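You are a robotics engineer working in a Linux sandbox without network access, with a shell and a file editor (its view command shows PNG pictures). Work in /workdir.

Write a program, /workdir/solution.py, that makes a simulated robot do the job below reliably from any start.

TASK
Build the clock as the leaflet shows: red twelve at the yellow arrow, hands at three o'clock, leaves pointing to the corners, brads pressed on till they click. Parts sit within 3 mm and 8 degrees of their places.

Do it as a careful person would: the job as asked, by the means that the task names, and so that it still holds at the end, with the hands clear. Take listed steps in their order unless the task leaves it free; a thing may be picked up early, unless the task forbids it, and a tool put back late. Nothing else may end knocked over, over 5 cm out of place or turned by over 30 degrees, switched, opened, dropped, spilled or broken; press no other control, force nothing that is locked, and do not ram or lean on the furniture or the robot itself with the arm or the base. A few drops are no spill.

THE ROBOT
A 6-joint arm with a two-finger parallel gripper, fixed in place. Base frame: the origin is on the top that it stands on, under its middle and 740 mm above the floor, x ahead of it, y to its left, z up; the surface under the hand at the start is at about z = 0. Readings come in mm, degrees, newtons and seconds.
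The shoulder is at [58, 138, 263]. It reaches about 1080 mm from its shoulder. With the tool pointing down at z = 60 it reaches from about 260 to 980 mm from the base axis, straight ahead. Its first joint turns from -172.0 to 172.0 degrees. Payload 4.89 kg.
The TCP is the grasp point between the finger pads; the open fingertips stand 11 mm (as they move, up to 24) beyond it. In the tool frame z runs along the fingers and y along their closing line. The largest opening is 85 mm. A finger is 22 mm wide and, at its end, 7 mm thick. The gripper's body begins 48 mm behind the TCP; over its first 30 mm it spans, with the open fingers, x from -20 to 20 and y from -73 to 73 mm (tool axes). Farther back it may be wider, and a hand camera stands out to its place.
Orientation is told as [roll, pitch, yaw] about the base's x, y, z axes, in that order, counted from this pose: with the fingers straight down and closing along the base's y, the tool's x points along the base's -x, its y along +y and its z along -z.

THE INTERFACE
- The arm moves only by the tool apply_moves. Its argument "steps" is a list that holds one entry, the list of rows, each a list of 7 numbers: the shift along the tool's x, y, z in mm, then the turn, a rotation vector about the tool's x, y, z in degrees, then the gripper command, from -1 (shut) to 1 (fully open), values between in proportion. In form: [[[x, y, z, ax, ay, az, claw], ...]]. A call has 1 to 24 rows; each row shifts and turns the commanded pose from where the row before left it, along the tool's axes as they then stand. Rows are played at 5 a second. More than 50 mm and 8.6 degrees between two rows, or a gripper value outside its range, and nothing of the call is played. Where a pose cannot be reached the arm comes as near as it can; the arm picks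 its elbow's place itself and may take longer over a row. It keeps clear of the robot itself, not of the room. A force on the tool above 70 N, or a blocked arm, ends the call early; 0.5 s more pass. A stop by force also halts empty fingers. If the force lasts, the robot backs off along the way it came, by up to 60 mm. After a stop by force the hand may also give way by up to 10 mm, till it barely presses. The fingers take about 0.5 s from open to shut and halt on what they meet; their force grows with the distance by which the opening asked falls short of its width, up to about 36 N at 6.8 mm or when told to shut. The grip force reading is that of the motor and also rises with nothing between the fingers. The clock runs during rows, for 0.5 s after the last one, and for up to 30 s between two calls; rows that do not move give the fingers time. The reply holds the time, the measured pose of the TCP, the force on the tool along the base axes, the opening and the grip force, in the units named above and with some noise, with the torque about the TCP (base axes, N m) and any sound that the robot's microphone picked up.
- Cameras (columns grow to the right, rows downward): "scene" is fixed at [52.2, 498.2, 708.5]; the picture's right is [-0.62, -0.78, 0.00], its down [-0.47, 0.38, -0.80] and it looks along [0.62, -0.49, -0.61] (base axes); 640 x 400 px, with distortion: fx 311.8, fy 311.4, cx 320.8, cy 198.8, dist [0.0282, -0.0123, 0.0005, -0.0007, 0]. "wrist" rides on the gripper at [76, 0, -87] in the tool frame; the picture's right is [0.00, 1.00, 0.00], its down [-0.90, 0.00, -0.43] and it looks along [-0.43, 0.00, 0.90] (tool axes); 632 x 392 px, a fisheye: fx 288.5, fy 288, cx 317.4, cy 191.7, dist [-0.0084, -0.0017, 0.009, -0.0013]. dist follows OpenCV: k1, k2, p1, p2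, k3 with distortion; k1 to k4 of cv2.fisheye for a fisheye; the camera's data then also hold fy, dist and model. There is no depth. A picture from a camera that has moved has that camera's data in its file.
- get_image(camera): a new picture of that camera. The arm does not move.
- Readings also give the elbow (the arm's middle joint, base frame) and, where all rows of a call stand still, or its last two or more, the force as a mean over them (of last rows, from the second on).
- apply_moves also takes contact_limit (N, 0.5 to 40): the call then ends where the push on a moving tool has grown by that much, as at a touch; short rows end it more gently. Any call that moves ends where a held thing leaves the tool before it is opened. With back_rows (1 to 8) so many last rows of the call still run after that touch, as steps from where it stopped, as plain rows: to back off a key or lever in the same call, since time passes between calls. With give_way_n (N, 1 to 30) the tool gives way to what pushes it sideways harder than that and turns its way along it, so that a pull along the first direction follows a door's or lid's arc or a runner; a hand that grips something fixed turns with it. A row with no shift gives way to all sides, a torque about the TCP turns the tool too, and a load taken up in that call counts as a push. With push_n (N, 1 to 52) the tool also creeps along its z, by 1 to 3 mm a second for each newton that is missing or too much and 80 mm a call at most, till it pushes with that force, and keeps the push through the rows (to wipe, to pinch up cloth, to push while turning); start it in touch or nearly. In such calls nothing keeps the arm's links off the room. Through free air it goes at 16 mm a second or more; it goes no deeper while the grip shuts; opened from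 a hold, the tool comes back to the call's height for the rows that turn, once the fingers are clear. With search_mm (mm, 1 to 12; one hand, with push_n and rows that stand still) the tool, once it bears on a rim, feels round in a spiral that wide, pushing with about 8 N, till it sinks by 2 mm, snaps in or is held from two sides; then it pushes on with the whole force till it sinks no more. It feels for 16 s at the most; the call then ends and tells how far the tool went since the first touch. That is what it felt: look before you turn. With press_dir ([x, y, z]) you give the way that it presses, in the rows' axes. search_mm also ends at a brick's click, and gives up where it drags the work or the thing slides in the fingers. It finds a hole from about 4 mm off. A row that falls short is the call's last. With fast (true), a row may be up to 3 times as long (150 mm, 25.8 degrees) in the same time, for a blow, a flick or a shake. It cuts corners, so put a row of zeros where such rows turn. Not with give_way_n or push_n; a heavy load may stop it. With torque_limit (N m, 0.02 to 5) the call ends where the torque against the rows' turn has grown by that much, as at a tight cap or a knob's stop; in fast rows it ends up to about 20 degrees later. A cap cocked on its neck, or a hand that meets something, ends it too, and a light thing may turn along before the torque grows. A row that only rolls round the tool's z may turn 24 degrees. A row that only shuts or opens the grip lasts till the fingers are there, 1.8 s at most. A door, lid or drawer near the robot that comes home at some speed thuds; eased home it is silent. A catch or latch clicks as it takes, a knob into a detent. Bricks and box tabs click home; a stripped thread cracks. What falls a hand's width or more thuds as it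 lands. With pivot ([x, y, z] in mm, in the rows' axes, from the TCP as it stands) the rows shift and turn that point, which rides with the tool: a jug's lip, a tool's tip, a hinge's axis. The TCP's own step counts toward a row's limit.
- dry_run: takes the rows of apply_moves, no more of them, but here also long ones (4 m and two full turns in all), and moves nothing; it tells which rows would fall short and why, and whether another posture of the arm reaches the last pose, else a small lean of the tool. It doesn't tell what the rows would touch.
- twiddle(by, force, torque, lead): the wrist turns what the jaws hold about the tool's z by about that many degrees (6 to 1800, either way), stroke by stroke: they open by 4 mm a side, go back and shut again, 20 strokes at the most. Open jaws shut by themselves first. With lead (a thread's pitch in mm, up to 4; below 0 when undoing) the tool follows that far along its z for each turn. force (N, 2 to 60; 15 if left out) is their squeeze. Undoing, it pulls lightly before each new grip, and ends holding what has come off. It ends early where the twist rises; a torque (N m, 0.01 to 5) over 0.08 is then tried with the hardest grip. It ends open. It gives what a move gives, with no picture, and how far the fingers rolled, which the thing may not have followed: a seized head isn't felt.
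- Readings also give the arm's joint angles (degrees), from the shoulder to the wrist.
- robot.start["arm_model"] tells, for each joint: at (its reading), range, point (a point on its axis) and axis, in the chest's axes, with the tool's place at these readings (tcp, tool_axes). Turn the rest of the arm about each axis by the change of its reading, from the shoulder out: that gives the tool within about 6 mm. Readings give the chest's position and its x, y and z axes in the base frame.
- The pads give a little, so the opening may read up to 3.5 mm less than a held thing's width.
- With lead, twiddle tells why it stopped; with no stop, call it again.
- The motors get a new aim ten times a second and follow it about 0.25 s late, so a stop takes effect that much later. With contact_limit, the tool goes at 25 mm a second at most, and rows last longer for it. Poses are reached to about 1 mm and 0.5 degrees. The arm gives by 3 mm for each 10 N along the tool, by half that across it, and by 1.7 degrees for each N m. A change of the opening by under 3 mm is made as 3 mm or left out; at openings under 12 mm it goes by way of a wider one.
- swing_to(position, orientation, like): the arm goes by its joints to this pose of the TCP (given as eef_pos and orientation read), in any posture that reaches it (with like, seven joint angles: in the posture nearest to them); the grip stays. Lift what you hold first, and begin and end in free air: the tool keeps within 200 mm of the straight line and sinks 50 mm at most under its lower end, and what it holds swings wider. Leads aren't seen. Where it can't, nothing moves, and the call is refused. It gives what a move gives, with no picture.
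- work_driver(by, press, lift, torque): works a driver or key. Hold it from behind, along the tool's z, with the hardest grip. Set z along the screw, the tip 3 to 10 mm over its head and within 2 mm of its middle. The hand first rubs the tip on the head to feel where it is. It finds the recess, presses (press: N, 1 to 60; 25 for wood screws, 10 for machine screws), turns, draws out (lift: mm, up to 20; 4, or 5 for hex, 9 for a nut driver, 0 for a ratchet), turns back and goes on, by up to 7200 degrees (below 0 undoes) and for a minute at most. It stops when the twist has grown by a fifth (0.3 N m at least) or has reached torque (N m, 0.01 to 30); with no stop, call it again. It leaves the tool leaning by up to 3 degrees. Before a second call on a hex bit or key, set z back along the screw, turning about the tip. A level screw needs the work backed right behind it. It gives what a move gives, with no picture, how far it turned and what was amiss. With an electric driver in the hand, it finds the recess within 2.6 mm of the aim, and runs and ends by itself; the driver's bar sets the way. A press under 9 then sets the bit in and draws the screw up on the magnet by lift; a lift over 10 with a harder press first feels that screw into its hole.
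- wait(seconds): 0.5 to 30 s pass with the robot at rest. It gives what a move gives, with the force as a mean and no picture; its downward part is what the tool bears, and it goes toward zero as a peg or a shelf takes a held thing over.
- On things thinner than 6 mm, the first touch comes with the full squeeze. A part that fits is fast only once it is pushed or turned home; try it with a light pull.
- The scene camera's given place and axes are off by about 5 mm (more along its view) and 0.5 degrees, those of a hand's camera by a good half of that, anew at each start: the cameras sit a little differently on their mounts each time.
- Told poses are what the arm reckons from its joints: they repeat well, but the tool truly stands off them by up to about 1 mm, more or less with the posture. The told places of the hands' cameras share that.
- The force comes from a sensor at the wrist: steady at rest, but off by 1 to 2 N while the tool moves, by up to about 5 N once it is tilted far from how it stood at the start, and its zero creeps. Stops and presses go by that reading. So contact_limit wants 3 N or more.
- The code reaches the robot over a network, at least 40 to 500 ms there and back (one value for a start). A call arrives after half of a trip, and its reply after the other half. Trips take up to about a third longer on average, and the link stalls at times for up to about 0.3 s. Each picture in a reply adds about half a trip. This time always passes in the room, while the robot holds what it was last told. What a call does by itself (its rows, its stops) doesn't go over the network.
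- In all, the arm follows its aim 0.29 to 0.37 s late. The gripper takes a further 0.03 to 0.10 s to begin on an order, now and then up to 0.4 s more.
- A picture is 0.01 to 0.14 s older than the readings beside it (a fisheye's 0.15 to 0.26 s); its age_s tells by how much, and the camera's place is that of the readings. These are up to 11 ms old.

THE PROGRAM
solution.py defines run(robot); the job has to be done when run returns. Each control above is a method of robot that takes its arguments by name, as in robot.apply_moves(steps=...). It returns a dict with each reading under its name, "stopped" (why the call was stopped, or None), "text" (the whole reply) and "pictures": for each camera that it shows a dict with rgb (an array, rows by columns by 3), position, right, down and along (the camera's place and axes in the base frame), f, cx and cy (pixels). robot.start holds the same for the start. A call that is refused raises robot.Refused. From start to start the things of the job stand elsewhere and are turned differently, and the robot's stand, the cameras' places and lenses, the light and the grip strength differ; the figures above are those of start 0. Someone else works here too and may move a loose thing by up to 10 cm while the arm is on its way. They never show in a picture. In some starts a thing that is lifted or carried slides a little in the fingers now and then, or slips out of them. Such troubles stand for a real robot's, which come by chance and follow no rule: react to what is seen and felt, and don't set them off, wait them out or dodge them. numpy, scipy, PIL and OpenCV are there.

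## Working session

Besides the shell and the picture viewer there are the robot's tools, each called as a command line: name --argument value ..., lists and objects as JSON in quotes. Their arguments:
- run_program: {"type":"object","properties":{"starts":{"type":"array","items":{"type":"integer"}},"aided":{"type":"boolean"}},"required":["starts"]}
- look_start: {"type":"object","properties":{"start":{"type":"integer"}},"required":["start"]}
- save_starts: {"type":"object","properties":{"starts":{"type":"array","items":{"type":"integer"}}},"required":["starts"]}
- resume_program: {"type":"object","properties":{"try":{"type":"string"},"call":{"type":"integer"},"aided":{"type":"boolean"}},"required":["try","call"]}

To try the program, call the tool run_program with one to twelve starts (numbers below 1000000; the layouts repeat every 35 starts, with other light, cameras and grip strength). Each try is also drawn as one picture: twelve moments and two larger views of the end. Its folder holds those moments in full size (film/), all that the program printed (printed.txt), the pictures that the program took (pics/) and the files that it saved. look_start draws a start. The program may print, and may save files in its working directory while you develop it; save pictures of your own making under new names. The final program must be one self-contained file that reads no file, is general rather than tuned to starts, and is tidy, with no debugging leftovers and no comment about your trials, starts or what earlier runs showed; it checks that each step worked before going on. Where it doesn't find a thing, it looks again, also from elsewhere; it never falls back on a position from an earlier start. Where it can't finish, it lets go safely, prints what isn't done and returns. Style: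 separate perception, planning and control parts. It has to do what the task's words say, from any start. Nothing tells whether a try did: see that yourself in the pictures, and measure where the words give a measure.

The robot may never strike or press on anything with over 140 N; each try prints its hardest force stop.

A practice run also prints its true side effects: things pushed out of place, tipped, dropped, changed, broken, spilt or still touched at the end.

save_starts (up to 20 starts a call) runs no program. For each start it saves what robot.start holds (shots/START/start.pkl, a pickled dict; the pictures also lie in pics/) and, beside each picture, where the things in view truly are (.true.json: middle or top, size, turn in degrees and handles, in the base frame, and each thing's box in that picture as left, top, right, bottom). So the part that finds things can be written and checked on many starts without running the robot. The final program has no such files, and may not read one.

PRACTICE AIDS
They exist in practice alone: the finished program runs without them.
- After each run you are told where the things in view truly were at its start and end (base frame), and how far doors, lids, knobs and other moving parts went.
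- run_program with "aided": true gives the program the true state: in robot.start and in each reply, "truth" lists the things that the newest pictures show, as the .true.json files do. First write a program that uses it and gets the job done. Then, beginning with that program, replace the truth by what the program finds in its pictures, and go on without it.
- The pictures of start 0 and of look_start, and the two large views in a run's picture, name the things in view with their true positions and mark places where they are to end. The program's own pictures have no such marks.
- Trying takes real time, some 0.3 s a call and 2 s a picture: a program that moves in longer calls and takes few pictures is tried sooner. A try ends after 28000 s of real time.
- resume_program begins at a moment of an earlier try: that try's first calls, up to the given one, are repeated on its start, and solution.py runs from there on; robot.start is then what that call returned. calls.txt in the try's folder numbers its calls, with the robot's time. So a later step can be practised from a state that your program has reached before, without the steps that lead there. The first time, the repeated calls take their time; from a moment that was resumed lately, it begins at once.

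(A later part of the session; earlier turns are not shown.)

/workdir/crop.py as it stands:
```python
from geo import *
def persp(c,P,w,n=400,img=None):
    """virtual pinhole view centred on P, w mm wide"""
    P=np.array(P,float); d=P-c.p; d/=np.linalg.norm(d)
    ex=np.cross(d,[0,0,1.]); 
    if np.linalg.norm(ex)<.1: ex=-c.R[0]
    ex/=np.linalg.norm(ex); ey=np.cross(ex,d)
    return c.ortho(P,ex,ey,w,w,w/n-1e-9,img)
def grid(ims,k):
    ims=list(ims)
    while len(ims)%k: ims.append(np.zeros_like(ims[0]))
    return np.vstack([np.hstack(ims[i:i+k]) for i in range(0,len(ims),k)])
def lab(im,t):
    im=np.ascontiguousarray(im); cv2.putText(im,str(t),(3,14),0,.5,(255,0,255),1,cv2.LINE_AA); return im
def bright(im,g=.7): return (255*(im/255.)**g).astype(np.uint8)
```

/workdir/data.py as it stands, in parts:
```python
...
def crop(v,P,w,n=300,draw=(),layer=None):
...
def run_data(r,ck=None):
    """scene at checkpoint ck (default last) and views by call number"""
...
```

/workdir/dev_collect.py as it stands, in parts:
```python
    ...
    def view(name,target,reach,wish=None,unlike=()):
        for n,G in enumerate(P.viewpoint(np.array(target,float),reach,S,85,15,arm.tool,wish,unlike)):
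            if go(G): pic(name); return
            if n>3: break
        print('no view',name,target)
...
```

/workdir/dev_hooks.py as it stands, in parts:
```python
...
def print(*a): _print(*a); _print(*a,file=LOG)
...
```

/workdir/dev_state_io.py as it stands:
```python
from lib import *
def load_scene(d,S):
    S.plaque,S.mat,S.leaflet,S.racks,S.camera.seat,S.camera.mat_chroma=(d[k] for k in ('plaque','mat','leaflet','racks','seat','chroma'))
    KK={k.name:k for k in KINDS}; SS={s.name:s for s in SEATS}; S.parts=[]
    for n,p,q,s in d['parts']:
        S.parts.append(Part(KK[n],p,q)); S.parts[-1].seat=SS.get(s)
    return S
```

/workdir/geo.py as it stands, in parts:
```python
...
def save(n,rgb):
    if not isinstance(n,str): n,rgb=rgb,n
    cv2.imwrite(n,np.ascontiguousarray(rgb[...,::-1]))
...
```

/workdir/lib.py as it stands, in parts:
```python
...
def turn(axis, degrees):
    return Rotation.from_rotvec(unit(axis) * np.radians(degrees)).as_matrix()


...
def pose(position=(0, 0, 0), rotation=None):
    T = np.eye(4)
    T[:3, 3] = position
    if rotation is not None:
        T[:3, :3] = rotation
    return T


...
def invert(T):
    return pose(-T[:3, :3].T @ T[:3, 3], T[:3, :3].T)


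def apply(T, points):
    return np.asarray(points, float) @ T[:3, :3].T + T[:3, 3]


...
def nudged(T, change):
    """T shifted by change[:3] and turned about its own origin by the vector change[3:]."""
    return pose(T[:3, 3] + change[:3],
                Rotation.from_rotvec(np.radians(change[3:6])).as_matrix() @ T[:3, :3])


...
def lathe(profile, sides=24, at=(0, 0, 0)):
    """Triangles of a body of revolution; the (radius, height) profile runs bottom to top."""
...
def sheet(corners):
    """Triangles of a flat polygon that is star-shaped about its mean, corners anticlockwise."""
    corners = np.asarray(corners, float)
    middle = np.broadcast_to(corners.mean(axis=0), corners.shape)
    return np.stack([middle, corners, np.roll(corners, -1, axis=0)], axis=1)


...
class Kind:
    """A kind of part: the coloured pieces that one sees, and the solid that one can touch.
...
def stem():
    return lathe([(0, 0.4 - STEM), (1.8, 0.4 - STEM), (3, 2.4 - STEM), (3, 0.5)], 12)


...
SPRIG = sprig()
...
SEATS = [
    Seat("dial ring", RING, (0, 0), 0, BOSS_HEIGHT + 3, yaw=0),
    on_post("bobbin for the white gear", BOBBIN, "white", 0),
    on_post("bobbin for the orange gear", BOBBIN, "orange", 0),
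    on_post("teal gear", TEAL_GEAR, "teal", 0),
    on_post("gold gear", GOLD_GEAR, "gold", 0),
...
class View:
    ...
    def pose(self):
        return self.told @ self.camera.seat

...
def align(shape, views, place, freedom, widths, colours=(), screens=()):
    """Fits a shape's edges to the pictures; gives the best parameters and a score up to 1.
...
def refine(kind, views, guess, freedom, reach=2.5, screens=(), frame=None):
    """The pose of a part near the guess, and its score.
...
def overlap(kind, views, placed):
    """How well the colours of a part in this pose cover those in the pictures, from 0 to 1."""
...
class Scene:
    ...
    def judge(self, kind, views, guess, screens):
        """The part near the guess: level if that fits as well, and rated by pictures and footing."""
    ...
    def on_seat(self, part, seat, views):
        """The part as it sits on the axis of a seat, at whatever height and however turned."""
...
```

View /workdir/v/a.png

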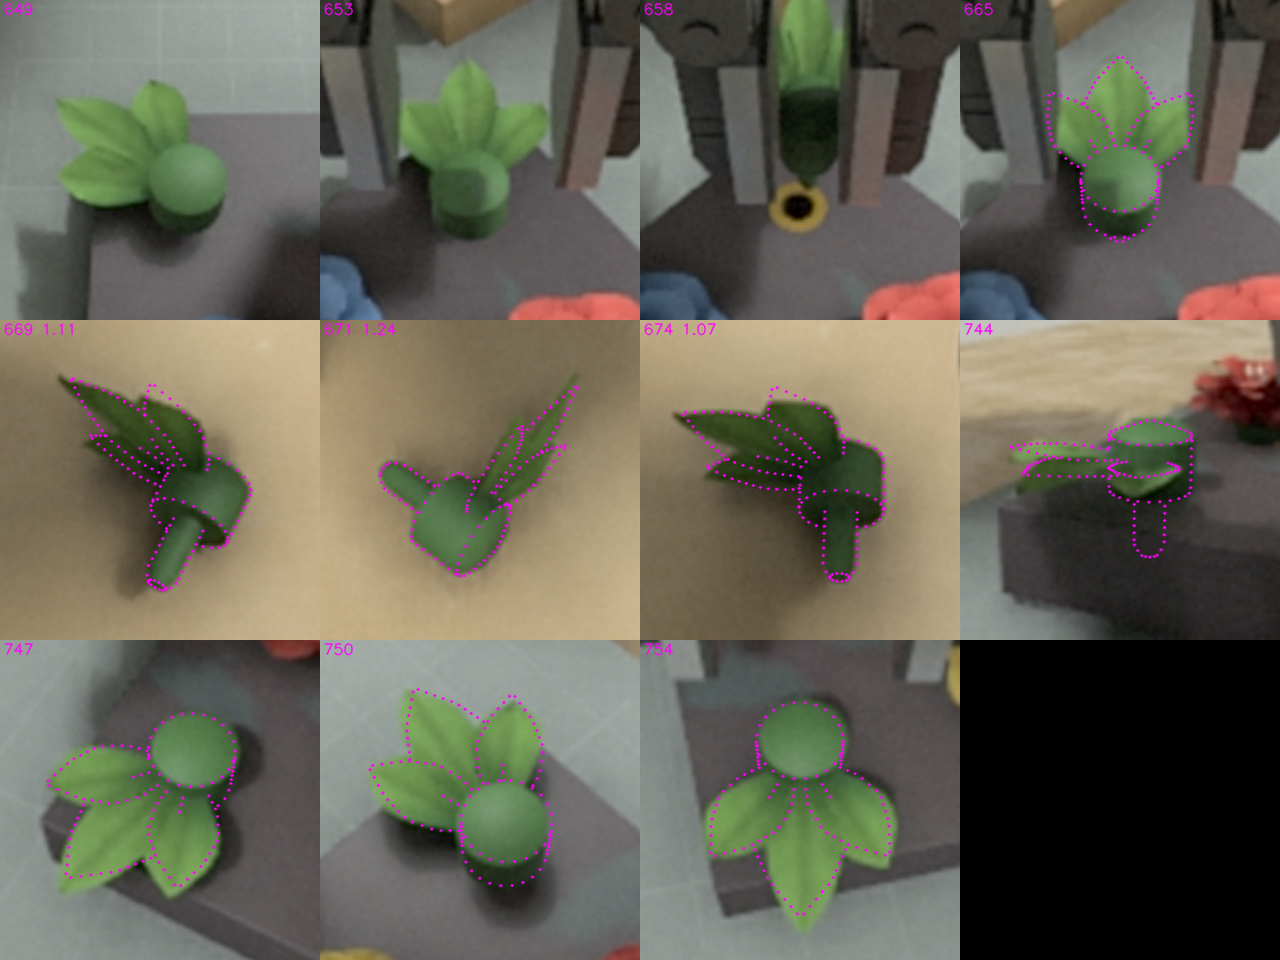

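```bash
cd /workdir && cat > t.py <<'E'
import lib; lib.note=lambda *a:None
from data import *
from scipy.optimize import minimize
SS={s.name:s for s in SEATS}; G=[]
S,V=run_data('026_start10',666)
q=[p for p in S.parts if p.kind is SPRIG and not p.seat][0]
vs=[V[669],V[671],V[674]]; G.append([vs,S.judge(SPRIG,vs,q.pose,[]).pose,[1,1,1,3,3,3]])
G.append([[V[747],V[750],V[754]],S.plaque@SS['lower leaves'].pose@pose(rotation=turn(Z,31)),[1,1,.5,0,0,3]])
G.append([[V[647],V[649],V[653]],None,[1,1,.5,0,0,3]]); p=[p for p in S.parts if p.kind is SPRIG and p.seat][0]
G[-1][1]=S.on_seat(p,p.seat,G[-1][0]).pose
for r,ck,ns,yaw in (('026_start5',510,(553,556,560),42),('026_start1',519,(604,607,611),35.5),('026_start0',690,(771,773,776),55)):
    S,V=run_data(r,ck); vs=[V[min(V.numbers,key=lambda m:abs(m-n))] for n in ns]
    G.append([vs,S.plaque@SS['lower leaves'].pose@pose(rotation=turn(Z,yaw)),[1,1,.5,0,0,3]])
S,V=run_data('026_start5',510); q=[p for p in S.parts if p.kind is SPRIG and not p.seat][0]
vs=[V[n] for n in V.numbers if 510<n<519]; G.append([vs,S.judge(SPRIG,vs,q.pose,[]).pose,[1,1,1,3,3,3]])
def make(x):
    Lc,Ls,wc,ws,ang,z0,zm,zt,s0,sm,st,a1,a2,a4=x
    def blade(direction,length,hw,h):
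        along=np.array([.2,.4,.6,.8,1,.8,.6,.4,.2]); ac=np.array([a1,a2,1,a4,0,-a4,-1,-a2,-a1])
        z=np.polyval(np.polyfit([.2,.6,1],h,2),along)
        return 'green',sheet(np.stack([hw*ac,length*along,z],1))@turn(Z,direction).T
    return Kind('s',[('green',lathe([(0,0),(8,0),(8,11),(0,14)])),('green',stem()),blade(0,Lc,wc,(z0,zm,zt)),blade(ang,Ls,ws,(s0,sm,st)),blade(-ang,Ls,ws,(s0,sm,st))],[],middle=(0,9,4),is_round=False,slack=.6)
def ev(x,refit=False):
    k=make(x); tot=[]
    for g in G:
        if refit: g[1]=refine(k,g[0],g[1],g[2],1.6)[0]
        sc=align(k.shape,g[0],lambda v,view:invert(view.pose)@nudged(g[1],v),[1e-3,0,0,0,0,0],[.6],k.colours)[1]
        tot.append((sc,overlap(k,g[0],g[1])))
    return np.array(tot)
x=np.array([33.5,27.5,8.3,6.3,34.5,7.3,8.9,10.5,7.3,8.9,10.5,.45,.9,.65]); print(ev(x,True).mean(0))
x=np.array([35.5,29,8.3,6.5,34.5,8,9,8.5,7,7.5,7.5,.45,.9,.65]); st=np.array([1,1,.5,.5,1.5,1,1,1,1,1,1,.15,.08,.08])
for it in range(7):
    best=ev(x,True).mean(0); print(best,x); best=best.sum()
    for i in range(len(x)):
        for s in (1,-1):
            y=x.copy(); y[i]+=s*st[i]*(1 if it<3 else .5); f=ev(y).mean(0).sum()
            if f>best+2e-4: best,x=f,y; break
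print(ev(x,True).T,x); k=make(x)
save('v/a.png',grid([crop(v,apply(g[1],k.middle),60,300,[(k,g[1])]) for g in (G[0],G[3]) for v in g[0]]+[crop(v,apply(G[-1][1],k.middle),60,300,[(k,G[-1][1])]) for v in G[-1][0][:2]],4))
E
OMP_NUM_THREADS=1 python3 t.py
```

```text
[0.42 0.8 ]
[0.45 0.81] [35.5  29.    8.3   6.5  34.5   8.    9.    8.5   7.    7.5   7.5   0.45  0.9   0.65]
[0.48 0.82] [35.5  29.    7.8   6.5  34.5   8.    9.    7.5   6.    7.5   8.5   0.3   0.82  0.73]
[0.5  0.82] [35.5  29.    7.3   6.5  34.5   7.    9.    7.5   6.    7.5   8.5   0.45  0.74  0.81]
[0.51 0.82] [35.5  28.    6.8   7.   33.    7.    9.    7.5   6.    7.5   8.5   0.45  0.66  0.89]
[0.51 0.82] [35.5  28.    6.55  7.   33.    7.    9.    7.5   6.    7.5   8.    0.45  0.7   0.89]
[0.52 0.82] [36.   28.    6.55  7.   33.    7.    9.    7.    6.    7.5   8.    0.45  0.7   0.85]
[0.52 0.82] [36.   28.    6.55  7.   33.    7.    9.    7.    6.    7.5   8.    0.45  0.66  0.85]
[[0.42 0.56 0.54 0.55 0.57 0.56 0.41]
 [0.74 0.86 0.86 0.86 0.86 0.86 0.72]] [36.   28.    6.55  7.   33.    7.    9.    7.    6.    7.5   8.    0.45  0.66  0.85]
```

View /workdir/v/a.png

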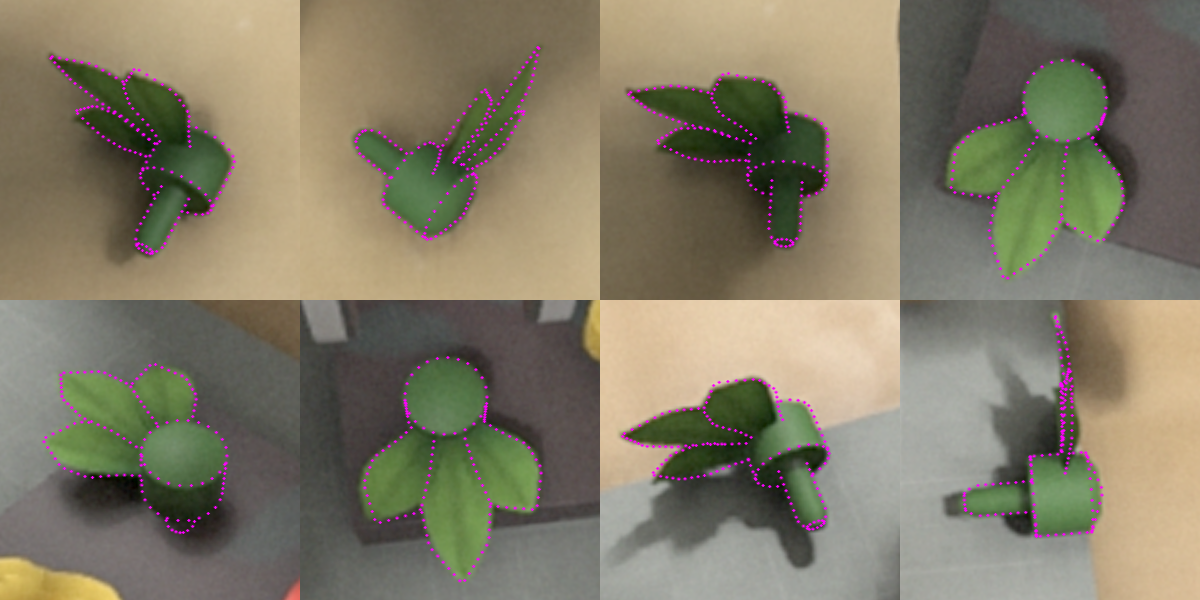

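```bash
cd /workdir && ls && wc -l src/*.py && cat src/a_geometry.py src/b_hand.py src/c_parts.py
```

```text
build.sh
cal1.py
crop.py
data.py
dev_collect.py
dev_head.py
dev_hooks.py
dev_orbit.py
dev_run.py
dev_state.py
dev_state_io.py
dev_x.py
ed.py
eng.py
geo.py
lg.py
lib.py
mini.py
mk.py
pics
runs
shots
solution.py
src
src_v24
start0
t.py
t_plan.py
t_survey.py
tl.py
v
   215 src/a_geometry.py
    43 src/b_hand.py
   206 src/c_parts.py
   384 src/d_sight.py
   387 src/e_scene.py
    62 src/g_kinematics.py
   222 src/h_space.py
   256 src/i_grasps.py
    91 src/k_arm.py
   139 src/m_scout.py
   334 src/n_builder.py
    11 src/z_run.py
  2350 total
import contextlib
import functools
import itertools

import cv2
import numpy as np
from scipy import ndimage, sparse
from scipy.spatial.transform import Rotation

# ======================================================================================
# Geometry.  Lengths are in mm, angles in degrees, poses are 4 x 4 matrices.
# ======================================================================================

X, Y, Z = np.eye(3)
TOOL_DOWN = np.diag([-1.0, 1.0, -1.0])


def unit(v):
    v = np.asarray(v, float)
    return v / (np.linalg.norm(v, axis=-1, keepdims=True) + 1e-12)


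def turn(axis, degrees):
    return Rotation.from_rotvec(unit(axis) * np.radians(degrees)).as_matrix()


def turn_onto(a, b):
    """The smallest rotation that takes direction a to direction b."""
    axis = np.cross(a, b)
    if np.linalg.norm(axis) < 1e-9:
        axis = np.cross(a, X if abs(unit(a)[0]) < 0.9 else Y)
    return turn(axis, angle(a, b))


def angle(a, b):
    return np.degrees(np.arccos(np.clip(np.sum(unit(a) * unit(b), axis=-1), -1, 1)))


def heading(v):
    return np.degrees(np.arctan2(v[1], v[0]))


def wrap(degrees):
    return (degrees + 180) % 360 - 180


def pose(position=(0, 0, 0), rotation=None):
    T = np.eye(4)
    T[:3, 3] = position
    if rotation is not None:
        T[:3, :3] = rotation
    return T


def spins(degrees):
    return np.array([pose(rotation=turn(Z, a)) for a in degrees])


def invert(T):
    return pose(-T[:3, :3].T @ T[:3, 3], T[:3, :3].T)


def apply(T, points):
    return np.asarray(points, float) @ T[:3, :3].T + T[:3, 3]


def shifted(T, offset):
    return pose(T[:3, 3] + offset, T[:3, :3])


def nudged(T, change):
    """T shifted by change[:3] and turned about its own origin by the vector change[3:]."""
    return pose(T[:3, 3] + change[:3],
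                Rotation.from_rotvec(np.radians(change[3:6])).as_matrix() @ T[:3, :3])


def turn_between(A, B):
    """The rotation vector, in A's axes, that leads from pose A to pose B."""
    return np.degrees(Rotation.from_matrix(A[:3, :3].T @ B[:3, :3]).as_rotvec())


def blend(A, B, share):
    rotation = Rotation.from_rotvec(np.radians(turn_between(A, B)) * share).as_matrix()
    return pose(A[:3, 3] + share * (B[:3, 3] - A[:3, 3]), A[:3, :3] @ rotation)


def distance(A, B):
    return np.linalg.norm(A[:3, 3] - B[:3, 3])


def sphere_directions(count):
    height = 1 - 2 * (np.arange(count) + 0.5) / count
    around = np.arange(count) * np.pi * (3 - np.sqrt(5))
    radius = np.sqrt(1 - height ** 2)
    return np.stack([radius * np.cos(around), radius * np.sin(around), height], axis=1)


# ======================================================================================
# Shapes: triangle meshes that can tell which of their edges a camera sees.
# ======================================================================================

def lathe(profile, sides=24, at=(0, 0, 0)):
    """Triangles of a body of revolution; the (radius, height) profile runs bottom to top."""
    around = np.linspace(0, 2 * np.pi, sides + 1)
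    stretch = 2 / (1 + np.cos(np.pi / sides))
    rings = [np.stack([stretch * r * np.cos(around), stretch * r * np.sin(around),
                       np.full(sides + 1, float(h))], axis=1) for r, h in profile]
    triangles = []
    for low, high in zip(rings, rings[1:]):
        triangles += [np.stack([low[:-1], low[1:], high[1:]], axis=1),
                      np.stack([low[:-1], high[1:], high[:-1]], axis=1)]
    return np.concatenate(triangles) + at


def sheet(corners):
    """Triangles of a flat polygon that is star-shaped about its mean, corners anticlockwise."""
    corners = np.asarray(corners, float)
    middle = np.broadcast_to(corners.mean(axis=0), corners.shape)
    return np.stack([middle, corners, np.roll(corners, -1, axis=0)], axis=1)


def prism(outline, bottom, top):
    low = np.array([(x, y, bottom) for x, y in outline], float)
    high = low + (top - bottom) * Z
    next_low, next_high = np.roll(low, -1, axis=0), np.roll(high, -1, axis=0)
    return np.concatenate([sheet(high), sheet(low[::-1]),
                           np.stack([low, next_low, next_high], axis=1),
                           np.stack([low, next_high, high], axis=1)])


def box(low, high):
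    return prism([(low[0], low[1]), (high[0], low[1]), (high[0], high[1]), (low[0], high[1])],
                 low[2], high[2])


def box_points(low, high, spacing):
    ticks = [np.linspace(a, b, 2 + int((b - a) / spacing)) for a, b in zip(low, high)]
    points = np.stack(np.meshgrid(*ticks), axis=-1).reshape(-1, 3)
    return points[(np.isclose(points, low) | np.isclose(points, high)).any(axis=1)]


def hidden_behind(triangles, eye, points, slack=0.6):
    """Which points have one of the triangles between them and the eye."""
    a, b, c = (triangles[:, k] - eye for k in range(3))
    volume = np.einsum("ij,ij->i", a, np.cross(b, c))
    sides = np.stack([np.cross(b, c), np.cross(c, a), np.cross(a, b)])
    sides = (sides / np.where(np.abs(volume) < 1e-6, np.inf, volume)[:, None]).astype(np.float32)
    rays = (points - eye).astype(np.float32)
    u, v, w = (rays @ side.T for side in sides)
    beyond = 1 + slack / np.linalg.norm(rays, axis=1, keepdims=True)
    return ((u > 0) & (v > 0) & (w > 0) & (u + v + w > beyond)).any(axis=1)


class Shape:
    """A mesh made of pieces, with points spread along its edges."""

    CREASE = 50
    DIRECTIONS = sphere_directions(300)

    def __init__(self, pieces, spacing=1.6):
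        pieces = [self._without_slivers(piece) for piece in pieces]
        self.triangles = np.concatenate(pieces)
        self.owner = np.concatenate([np.full(len(piece), k) for k, piece in enumerate(pieces)])
        self._outlines = {}
        samples = [self._edge_samples(piece, spacing) for piece in pieces]
        self.points, self.tangents, self.left, self.right, self.inward, self.lengths = (
            np.concatenate(column) for column in zip(*samples))
        self.piece = np.concatenate([np.full(len(s[0]), k) for k, s in enumerate(samples)])
        self.crease = angle(self.left, self.right) > self.CREASE
        self.vertices = np.unique(self.triangles.reshape(-1, 3).round(2), axis=0)

    @staticmethod
    def _normals(triangles):
        return unit(np.cross(triangles[:, 1] - triangles[:, 0], triangles[:, 2] - triangles[:, 0]))

    @classmethod
    def _without_slivers(cls, triangles):
        return triangles[np.linalg.norm(cls._normals(triangles), axis=1) > 0.5]

    @classmethod
    def _edge_samples(cls, triangles, spacing):
        edges = {}
        for triangle, normal in zip(triangles.round(4) + 0.0, cls._normals(triangles)):
            for k in range(3):
                ends = tuple(sorted([tuple(triangle[k]), tuple(triangle[k - 1])]))
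                edges.setdefault(ends, []).append((normal, triangle[k - 2]))
        rows = []
        for ends, faces in edges.items():
            a, b = np.array(ends)
            left, right = faces[0][0], faces[1][0] if len(faces) > 1 else -faces[0][0]
            if left @ right > 0.9995:
                continue
            length = np.linalg.norm(b - a)
            count = max(1, round(length / spacing))
            inward = unit(-left - right if left @ right > -0.999 else faces[0][1] - (a + b) / 2)
            rows += [(a + (b - a) * (k + 0.5) / count, (b - a) / length, left, right, inward,
                      length / count) for k in range(count)]
        return [np.array(column) for column in zip(*rows)]

    def visible_edges(self, eye):
        """Indices of the edge samples that show from the eye, and which are on a contour."""
        sight = eye - self.points
        left = np.einsum("ij,ij->i", self.left, sight) > 0
        right = np.einsum("ij,ij->i", self.right, sight) > 0
        contour = left != right
        index = np.flatnonzero(contour | (self.crease & left))
        index = index[~hidden_behind(self.triangles, eye, self.points[index])]
        return index, contour[index]

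    def edges_from(self, direction):
        """As visible_edges, for the nearest of a fixed set of directions."""
        nearest = np.argmax(self.DIRECTIONS @ direction)
        if nearest not in self._outlines:
            self._outlines[nearest] = self.visible_edges(200 * self.DIRECTIONS[nearest])
        return self._outlines[nearest]
# ======================================================================================
# The robot's hand and stand.
# ======================================================================================

WIDEST = 85.0
CAMERA_PLACE = np.array([76.0, 0.0, -87.0])
HAND_BODY = [((-20, -73, -95), (20, 73, -48)), ((-56, -42, -160), (42, 42, -88)),
             ((42, -20, -125), (100, 20, -78))]
STAND_PLATE = np.array([(-112, -220, 70), (152, 152, 101)])


def fingertip(opening):
    """How far the fingertips stand beyond the TCP."""
    return np.interp(opening, [0, 15, 30, 43, 60, 72, 85], [24, 24.2, 23.3, 21.8, 18.8, 15.6, 11])


def both_sides(low, high):
    return [(low, high), ((low[0], -high[1], low[2]), (high[0], -low[1], high[2]))]


def finger_links(opening):
    half, tip = opening / 2, fingertip(opening)
    return (both_sides((-14, half, tip - 58), (14, half + 28, tip - 38))
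            + both_sides((-20, half, tip - 75), (20, min(73, half + 48), tip - 52)))


def hand_boxes(opening):
    """What the hand covers in its own camera's picture."""
    half, tip = opening / 2, fingertip(opening)
    return (both_sides((-11.5, half - 0.5, tip - 38), (11.5, half + 9, tip + 0.8))
            + both_sides((-20, half - 2, -90), (20, half + 42, tip - 33))
            + [((-22, -40, -100), (24, 40, -46))])


def hand_triangles(opening):
    return np.concatenate([box(*part) for part in hand_boxes(opening)])


def stand_triangles():
    """The plate that the arm stands on, its shoulder and the camera mast."""
    return np.concatenate([box(STAND_PLATE[0] * (1, 1, 0), STAND_PLATE[1]),
                           lathe([(70, 0), (70, 330), (0, 330)], at=(60, 0, 0)),
                           lathe([(52, 0), (52, 900), (0, 900)], at=(-100, -165, 0))])
# ======================================================================================
# The kit: what its parts look like, where they are held and where they belong.
# A part's z runs along its bore or stem, from the face that it rests on when in place.
# ======================================================================================

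# Log-chroma against the mat, its spread along and across the hue, and the log-lightness.
COLOURS = {
    "mat": ((0.0, 0.001), 0.045, 0.04, (-9, 9)),
    "white": ((0.07, 0.03), 0.045, 0.04, (-0.8, 9)),
    "silver": ((0.06, 0.01), 0.04, 0.05, (-1.0, 9)),
    "mirror": ((0.06, 0.01), 2.0, 2.0, (-9, 9)),
    "cream": ((0.10, 0.12), 0.09, 0.04, (-0.8, 9)),
    "black": ((0.06, 0.06), 0.35, 0.2, (-9, -0.8)),
    "wood": ((0.26, 0.32), 0.16, 0.06, (-9, 9)),
    "teal": ((-0.68, 0.0), 0.38, 0.14, (-9, 9)),
    "gold": ((0.28, 0.84), 0.36, 0.09, (-9, 9)),
    "orange": ((0.64, 0.59), 0.33, 0.1, (-9, 9)),
    "red": ((1.05, 0.1), 0.58, 0.2, (-9, 9)),
    "yellow": ((0.22, 0.95), 0.45, 0.13, (-9, 9)),
    "blue": ((-0.3, -0.37), 0.28, 0.13, (-9, 9)),
    "green": ((-0.37, 0.72), 0.48, 0.24, (-9, 9)),
}

BORE = 3.7
STEM = 14.0


def tube(inner, outer, bottom, top, sides=24):
    return lathe([(inner, bottom), (outer, bottom), (outer, top), (inner, top), (inner, bottom)],
                 sides)


def rod(radius, bottom, top, sides=24, at=(0, 0, 0)):
    return lathe([(0, bottom), (radius, bottom), (radius, top), (0, top)], sides, at)


class Handle:
    """Where the jaws can take a part: closing along its y turned by any of the sides, round a point
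    that lies the offset along that line. They bear on upright lines: (across, bottom, top)."""

    def __init__(self, width, lines, sides=range(0, 360, 15), offset=0.0, awkward=0.0):
        self.width, self.sides, self.offset, self.awkward = width, np.array(sides), offset, awkward
        self.lines = [np.array([(across, offset, z) for z in np.arange(bottom + 0.25, top, 0.5)])
                      for across, bottom, top in lines]


class Kind:
    """A kind of part: the coloured pieces that one sees, and the solid that one can touch.

    slack is how far the part's true outline may stray from that of its pieces, lying_tilt its tilt
    when it lies loose, and firmness the share of its width that it keeps in a grip."""

    def __init__(self, name, pieces, handles, solid=None, middle=None, is_round=True, slack=0.3,
                 lying_tilt=0, firmness=0.98):
        self.name, self.handles, self.is_round, self.slack = name, handles, is_round, slack
        self.lying_tilt, self.firmness = lying_tilt, firmness
        self.colours = [colour for colour, _ in pieces]
        self.shape = Shape([triangles for _, triangles in pieces])
        self.solid = self.shape.triangles if solid is None else np.concatenate(solid)
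        self.corners = np.unique(self.solid.reshape(-1, 3).round(2), axis=0)
        self.has_stem = self.corners[:, 2].min() < -1
        low, high = self.shape.vertices.min(axis=0), self.shape.vertices.max(axis=0)
        self.middle = (low + high) / 2 if middle is None else np.array(middle, float)
        self.radius = np.linalg.norm(self.shape.vertices - self.middle, axis=1).max()


def gear(colour, inner, root, tip):
    pieces = [tube(inner, root, 0, 3.8, 36), lathe([(tip, 0), (tip, 3.8)], 36), tube(BORE, 7.8, 0, 12)]
    return Kind(f"{colour} gear", [(colour, piece) for piece in pieces],
                [Handle(16, [(0, 4, 12)]), Handle(2 * tip, [(0, 0, 4)], awkward=6)],
                [rod(tip, 0, 4), rod(8, 0, 12)], slack=0.4)


def clock_hand(name, length, half_width, widest_at):
    outline = [(2.25, 6), (half_width, widest_at), (0, length), (-half_width, widest_at),
               (-2.25, 6)]
    blade_in_sight = Handle(14, [(0, 0, 9)], (255, 270, 285))
    return Kind(name, [("black", tube(BORE, 6.85, 0, 8.7)), ("black", prism(outline, 0.5, 2.2))],
                [blade_in_sight, Handle(14, [(0, 0, 9)], awkward=2)], middle=(0, 0, 4.5),
                is_round=False)


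def stem():
    return lathe([(0, 0.4 - STEM), (1.8, 0.4 - STEM), (3, 2.4 - STEM), (3, 0.5)], 12)


def flower(colour):
    head = lathe([(0, 6.2), (8.5, 6.2), (17.8, 10.7), (17.8, 11.7), (16, 15.2), (2.5, 19.5),
                  (0, 19.5)], 21)
    return Kind(f"{colour} flower",
                [(colour, head), ("green", stem()), ("green", rod(6, 0.5, 6.2, 16))],
                [Handle(35, [(0, 6, 18)])], [stem(), rod(6, 0, 6, 12), rod(17.5, 6, 18)],
                (0, 0, 8), slack=1.0, lying_tilt=54)


def sprig():
    def blade(direction, length, half_width):
        along = np.array([0.2, 0.4, 0.6, 0.8, 1, 0.8, 0.6, 0.4, 0.2])
        across = np.array([0.45, 0.9, 1, 0.65, 0, -0.65, -1, -0.9, -0.45])
        corners = np.stack([half_width * across, length * along, 6.5 + 4 * along], axis=1)
        return "green", sheet(corners) @ turn(Z, direction).T

    def span(side):
        """The grip from the back of the hub to the rim of the fan, which gives way the more."""
        across, along, _ = turn(Z, -side) @ fan
        return Handle(along + 28, [(0, 0, 13), (across, 5, 12)], [side], (along + 3) / 2,
                      3 + (side / 40) ** 2)

    hub, fan = lathe([(0, 0), (8, 0), (8, 11), (0, 14)]), np.array([0, 19, 0])
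    return Kind("leaf sprig", [("green", hub), ("green", stem()), blade(0, 33.5, 8.3),
                               blade(34.5, 27.5, 6.3), blade(-34.5, 27.5, 6.3)],
                [Handle(16, [(0, 0, 13)]), *map(span, range(-42, 43, 14))],
                [stem(), rod(8, 0, 14), rod(17, 7, 10, at=fan)], (0, 9, 4), is_round=False, slack=0.8,
                lying_tilt=90, firmness=0.73)


RING = Kind("dial ring", [("cream", tube(43.5, 62, 0, 8, 72))],
            [Handle(20, [(0, 0, 8)], offset=52)])
BOBBIN = Kind("bobbin", [("wood", tube(BORE, 8, 0, 13))], [Handle(16, [(0, 0, 13)])])
TEAL_GEAR, GOLD_GEAR = gear("teal", 16.3, 20.7, 23.8), gear("gold", 20.2, 24.6, 27.7)
WHITE_GEAR, ORANGE_GEAR = gear("white", 12.1, 16.7, 19.8), gear("orange", 21.1, 25.5, 28.6)
HOUR_HAND = clock_hand("hour hand", 34, 5.3, 23.5)
MINUTE_HAND = clock_hand("minute hand", 53, 3.7, 38)
BRAD = Kind("brad", [("silver", lathe([(0, 7.2), (8.1, 7.2), (7.6, 9.2), (6.4, 10.8), (4.2, 11.7), (0, 12)])),
                     ("mirror", tube(3.2, 8, 0, 7.2))], [Handle(16, [(0, 0, 8)])])
BLUE_FLOWER, RED_FLOWER, YELLOW_FLOWER = flower("blue"), flower("red"), flower("yellow")
SPRIG = sprig()
# The most striking kinds come first, so that duller ones are not sought where they lie.
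KINDS = [RING, ORANGE_GEAR, GOLD_GEAR, TEAL_GEAR, BLUE_FLOWER, RED_FLOWER, YELLOW_FLOWER, SPRIG,
         WHITE_GEAR, MINUTE_HAND, HOUR_HAND, BOBBIN, BRAD]

# The plaque's frame lies in the middle of its face, y toward the yellow arrow.
PLAQUE_HALF, PLAQUE_THICKNESS = (130, 95), 20
BOSS_RADIUS, BOSS_HEIGHT = 43, 6
POSTS = {"teal": (-95.4, -58.0, 18), "gold": (-97.3, 52.2, 18), "white": (-55.1, 69.1, 31),
         "orange": (-88.4, -3.0, 31), "arbor": (0, 0, 34.5)}
EYELETS = [(60, 67.6), (98, 27), (98, -27), (60, -67.6), (108, 74.6), (108, -74.6)]


def rectangle(half, height=0):
    return [(sx * half[0], sy * half[1], height) for sx, sy in ((-1, -1), (1, -1), (1, 1), (-1, 1))]


def post(x, y, height):
    return lathe([(3, 0), (3, height - 2), (1.6, height), (0, height)], 12, (x, y, 0))


PLAQUE = Shape([sheet(rectangle(PLAQUE_HALF)), lathe([(BOSS_RADIUS, BOSS_HEIGHT), (0, BOSS_HEIGHT)], 64)]
               + [lathe([(6.25, 0.1), (3.5, 0.1)], 16, (x, y, 0)) for x, y in EYELETS]
               + [sheet([(0, 66, 0.1), (9, 87, 0.1), (-9, 87, 0.1)])]
               + [post(*place) for place in POSTS.values()], spacing=3)
PLAQUE_SOLID = [prism([corner[:2] for corner in rectangle(PLAQUE_HALF)], -PLAQUE_THICKNESS, 0),
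                rod(BOSS_RADIUS, 0, BOSS_HEIGHT + 1, 48)] + [post(*place) for place in POSTS.values()]
ARROW = (0, 80, 0)


class Seat:
    """A part's place on the plaque; entry is how far above it the part first engages."""

    def __init__(self, name, kind, place, height, entry, yaw=None):
        self.name, self.kind, self.entry, self.any_turn = name, kind, entry, yaw is None
        self.pose = pose((*place[:2], height), turn(Z, yaw or 0))


def on_post(name, kind, post_name, height, yaw=None):
    return Seat(name, kind, POSTS[post_name], height, POSTS[post_name][2] - height, yaw)


# The seats in the leaflet's order.
SEATS = [
    Seat("dial ring", RING, (0, 0), 0, BOSS_HEIGHT + 3, yaw=0),
    on_post("bobbin for the white gear", BOBBIN, "white", 0),
    on_post("bobbin for the orange gear", BOBBIN, "orange", 0),
    on_post("teal gear", TEAL_GEAR, "teal", 0),
    on_post("gold gear", GOLD_GEAR, "gold", 0),
    on_post("white gear", WHITE_GEAR, "white", 13),
    on_post("orange gear", ORANGE_GEAR, "orange", 13),
    on_post("hour hand", HOUR_HAND, "arbor", 10, yaw=-90),
    on_post("minute hand", MINUTE_HAND, "arbor", 19, yaw=0),
    on_post("brad of the teal gear", BRAD, "teal", 13),
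    on_post("brad of the gold gear", BRAD, "gold", 13),
    on_post("brad of the white gear", BRAD, "white", 26),
    on_post("brad of the orange gear", BRAD, "orange", 26),
    on_post("brad of the hands", BRAD, "arbor", 29.5),
    Seat("blue flower", BLUE_FLOWER, EYELETS[0], 0, STEM),
    Seat("upper red flower", RED_FLOWER, EYELETS[1], 0, STEM),
    Seat("yellow flower", YELLOW_FLOWER, EYELETS[2], 0, STEM),
    Seat("lower red flower", RED_FLOWER, EYELETS[3], 0, STEM),
    Seat("upper leaves", SPRIG, EYELETS[4], 0, STEM, yaw=-47),
    Seat("lower leaves", SPRIG, EYELETS[5], 0, STEM, yaw=-133),
]
# The seats that are looked at once more at the end, in groups that lie close together.
AUDITS = [[SEATS[k] for k in group] for group in ((0, 7, 8), (14, 15, 18), (16, 17, 19))]

# The workplace: a mat, two wooden racks on it, and the leaflet leaning at its far edge.
MAT_HALF, MAT_TOP = (420, 170), 8.0
MAT = Shape([sheet(rectangle(MAT_HALF))], spacing=6)
RACK_HALVES, RACK_HEIGHT = [(125, 20), (55, 20)], 18.0
RACKS = [Shape([sheet(rectangle(half))], spacing=3) for half in RACK_HALVES]
LEAFLET_HALF, LEAFLET_LEAN = (210.5, 151), 29
LEAFLET = Shape([(sheet(rectangle(LEAFLET_HALF)) + (0, LEAFLET_HALF[1], 0))
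                 @ turn(X, 90 - LEAFLET_LEAN).T + 6 * Z], spacing=6)


def rack_solid(half):
    return box((-half[0], -half[1], -RACK_HEIGHT), (*half, 0))
```

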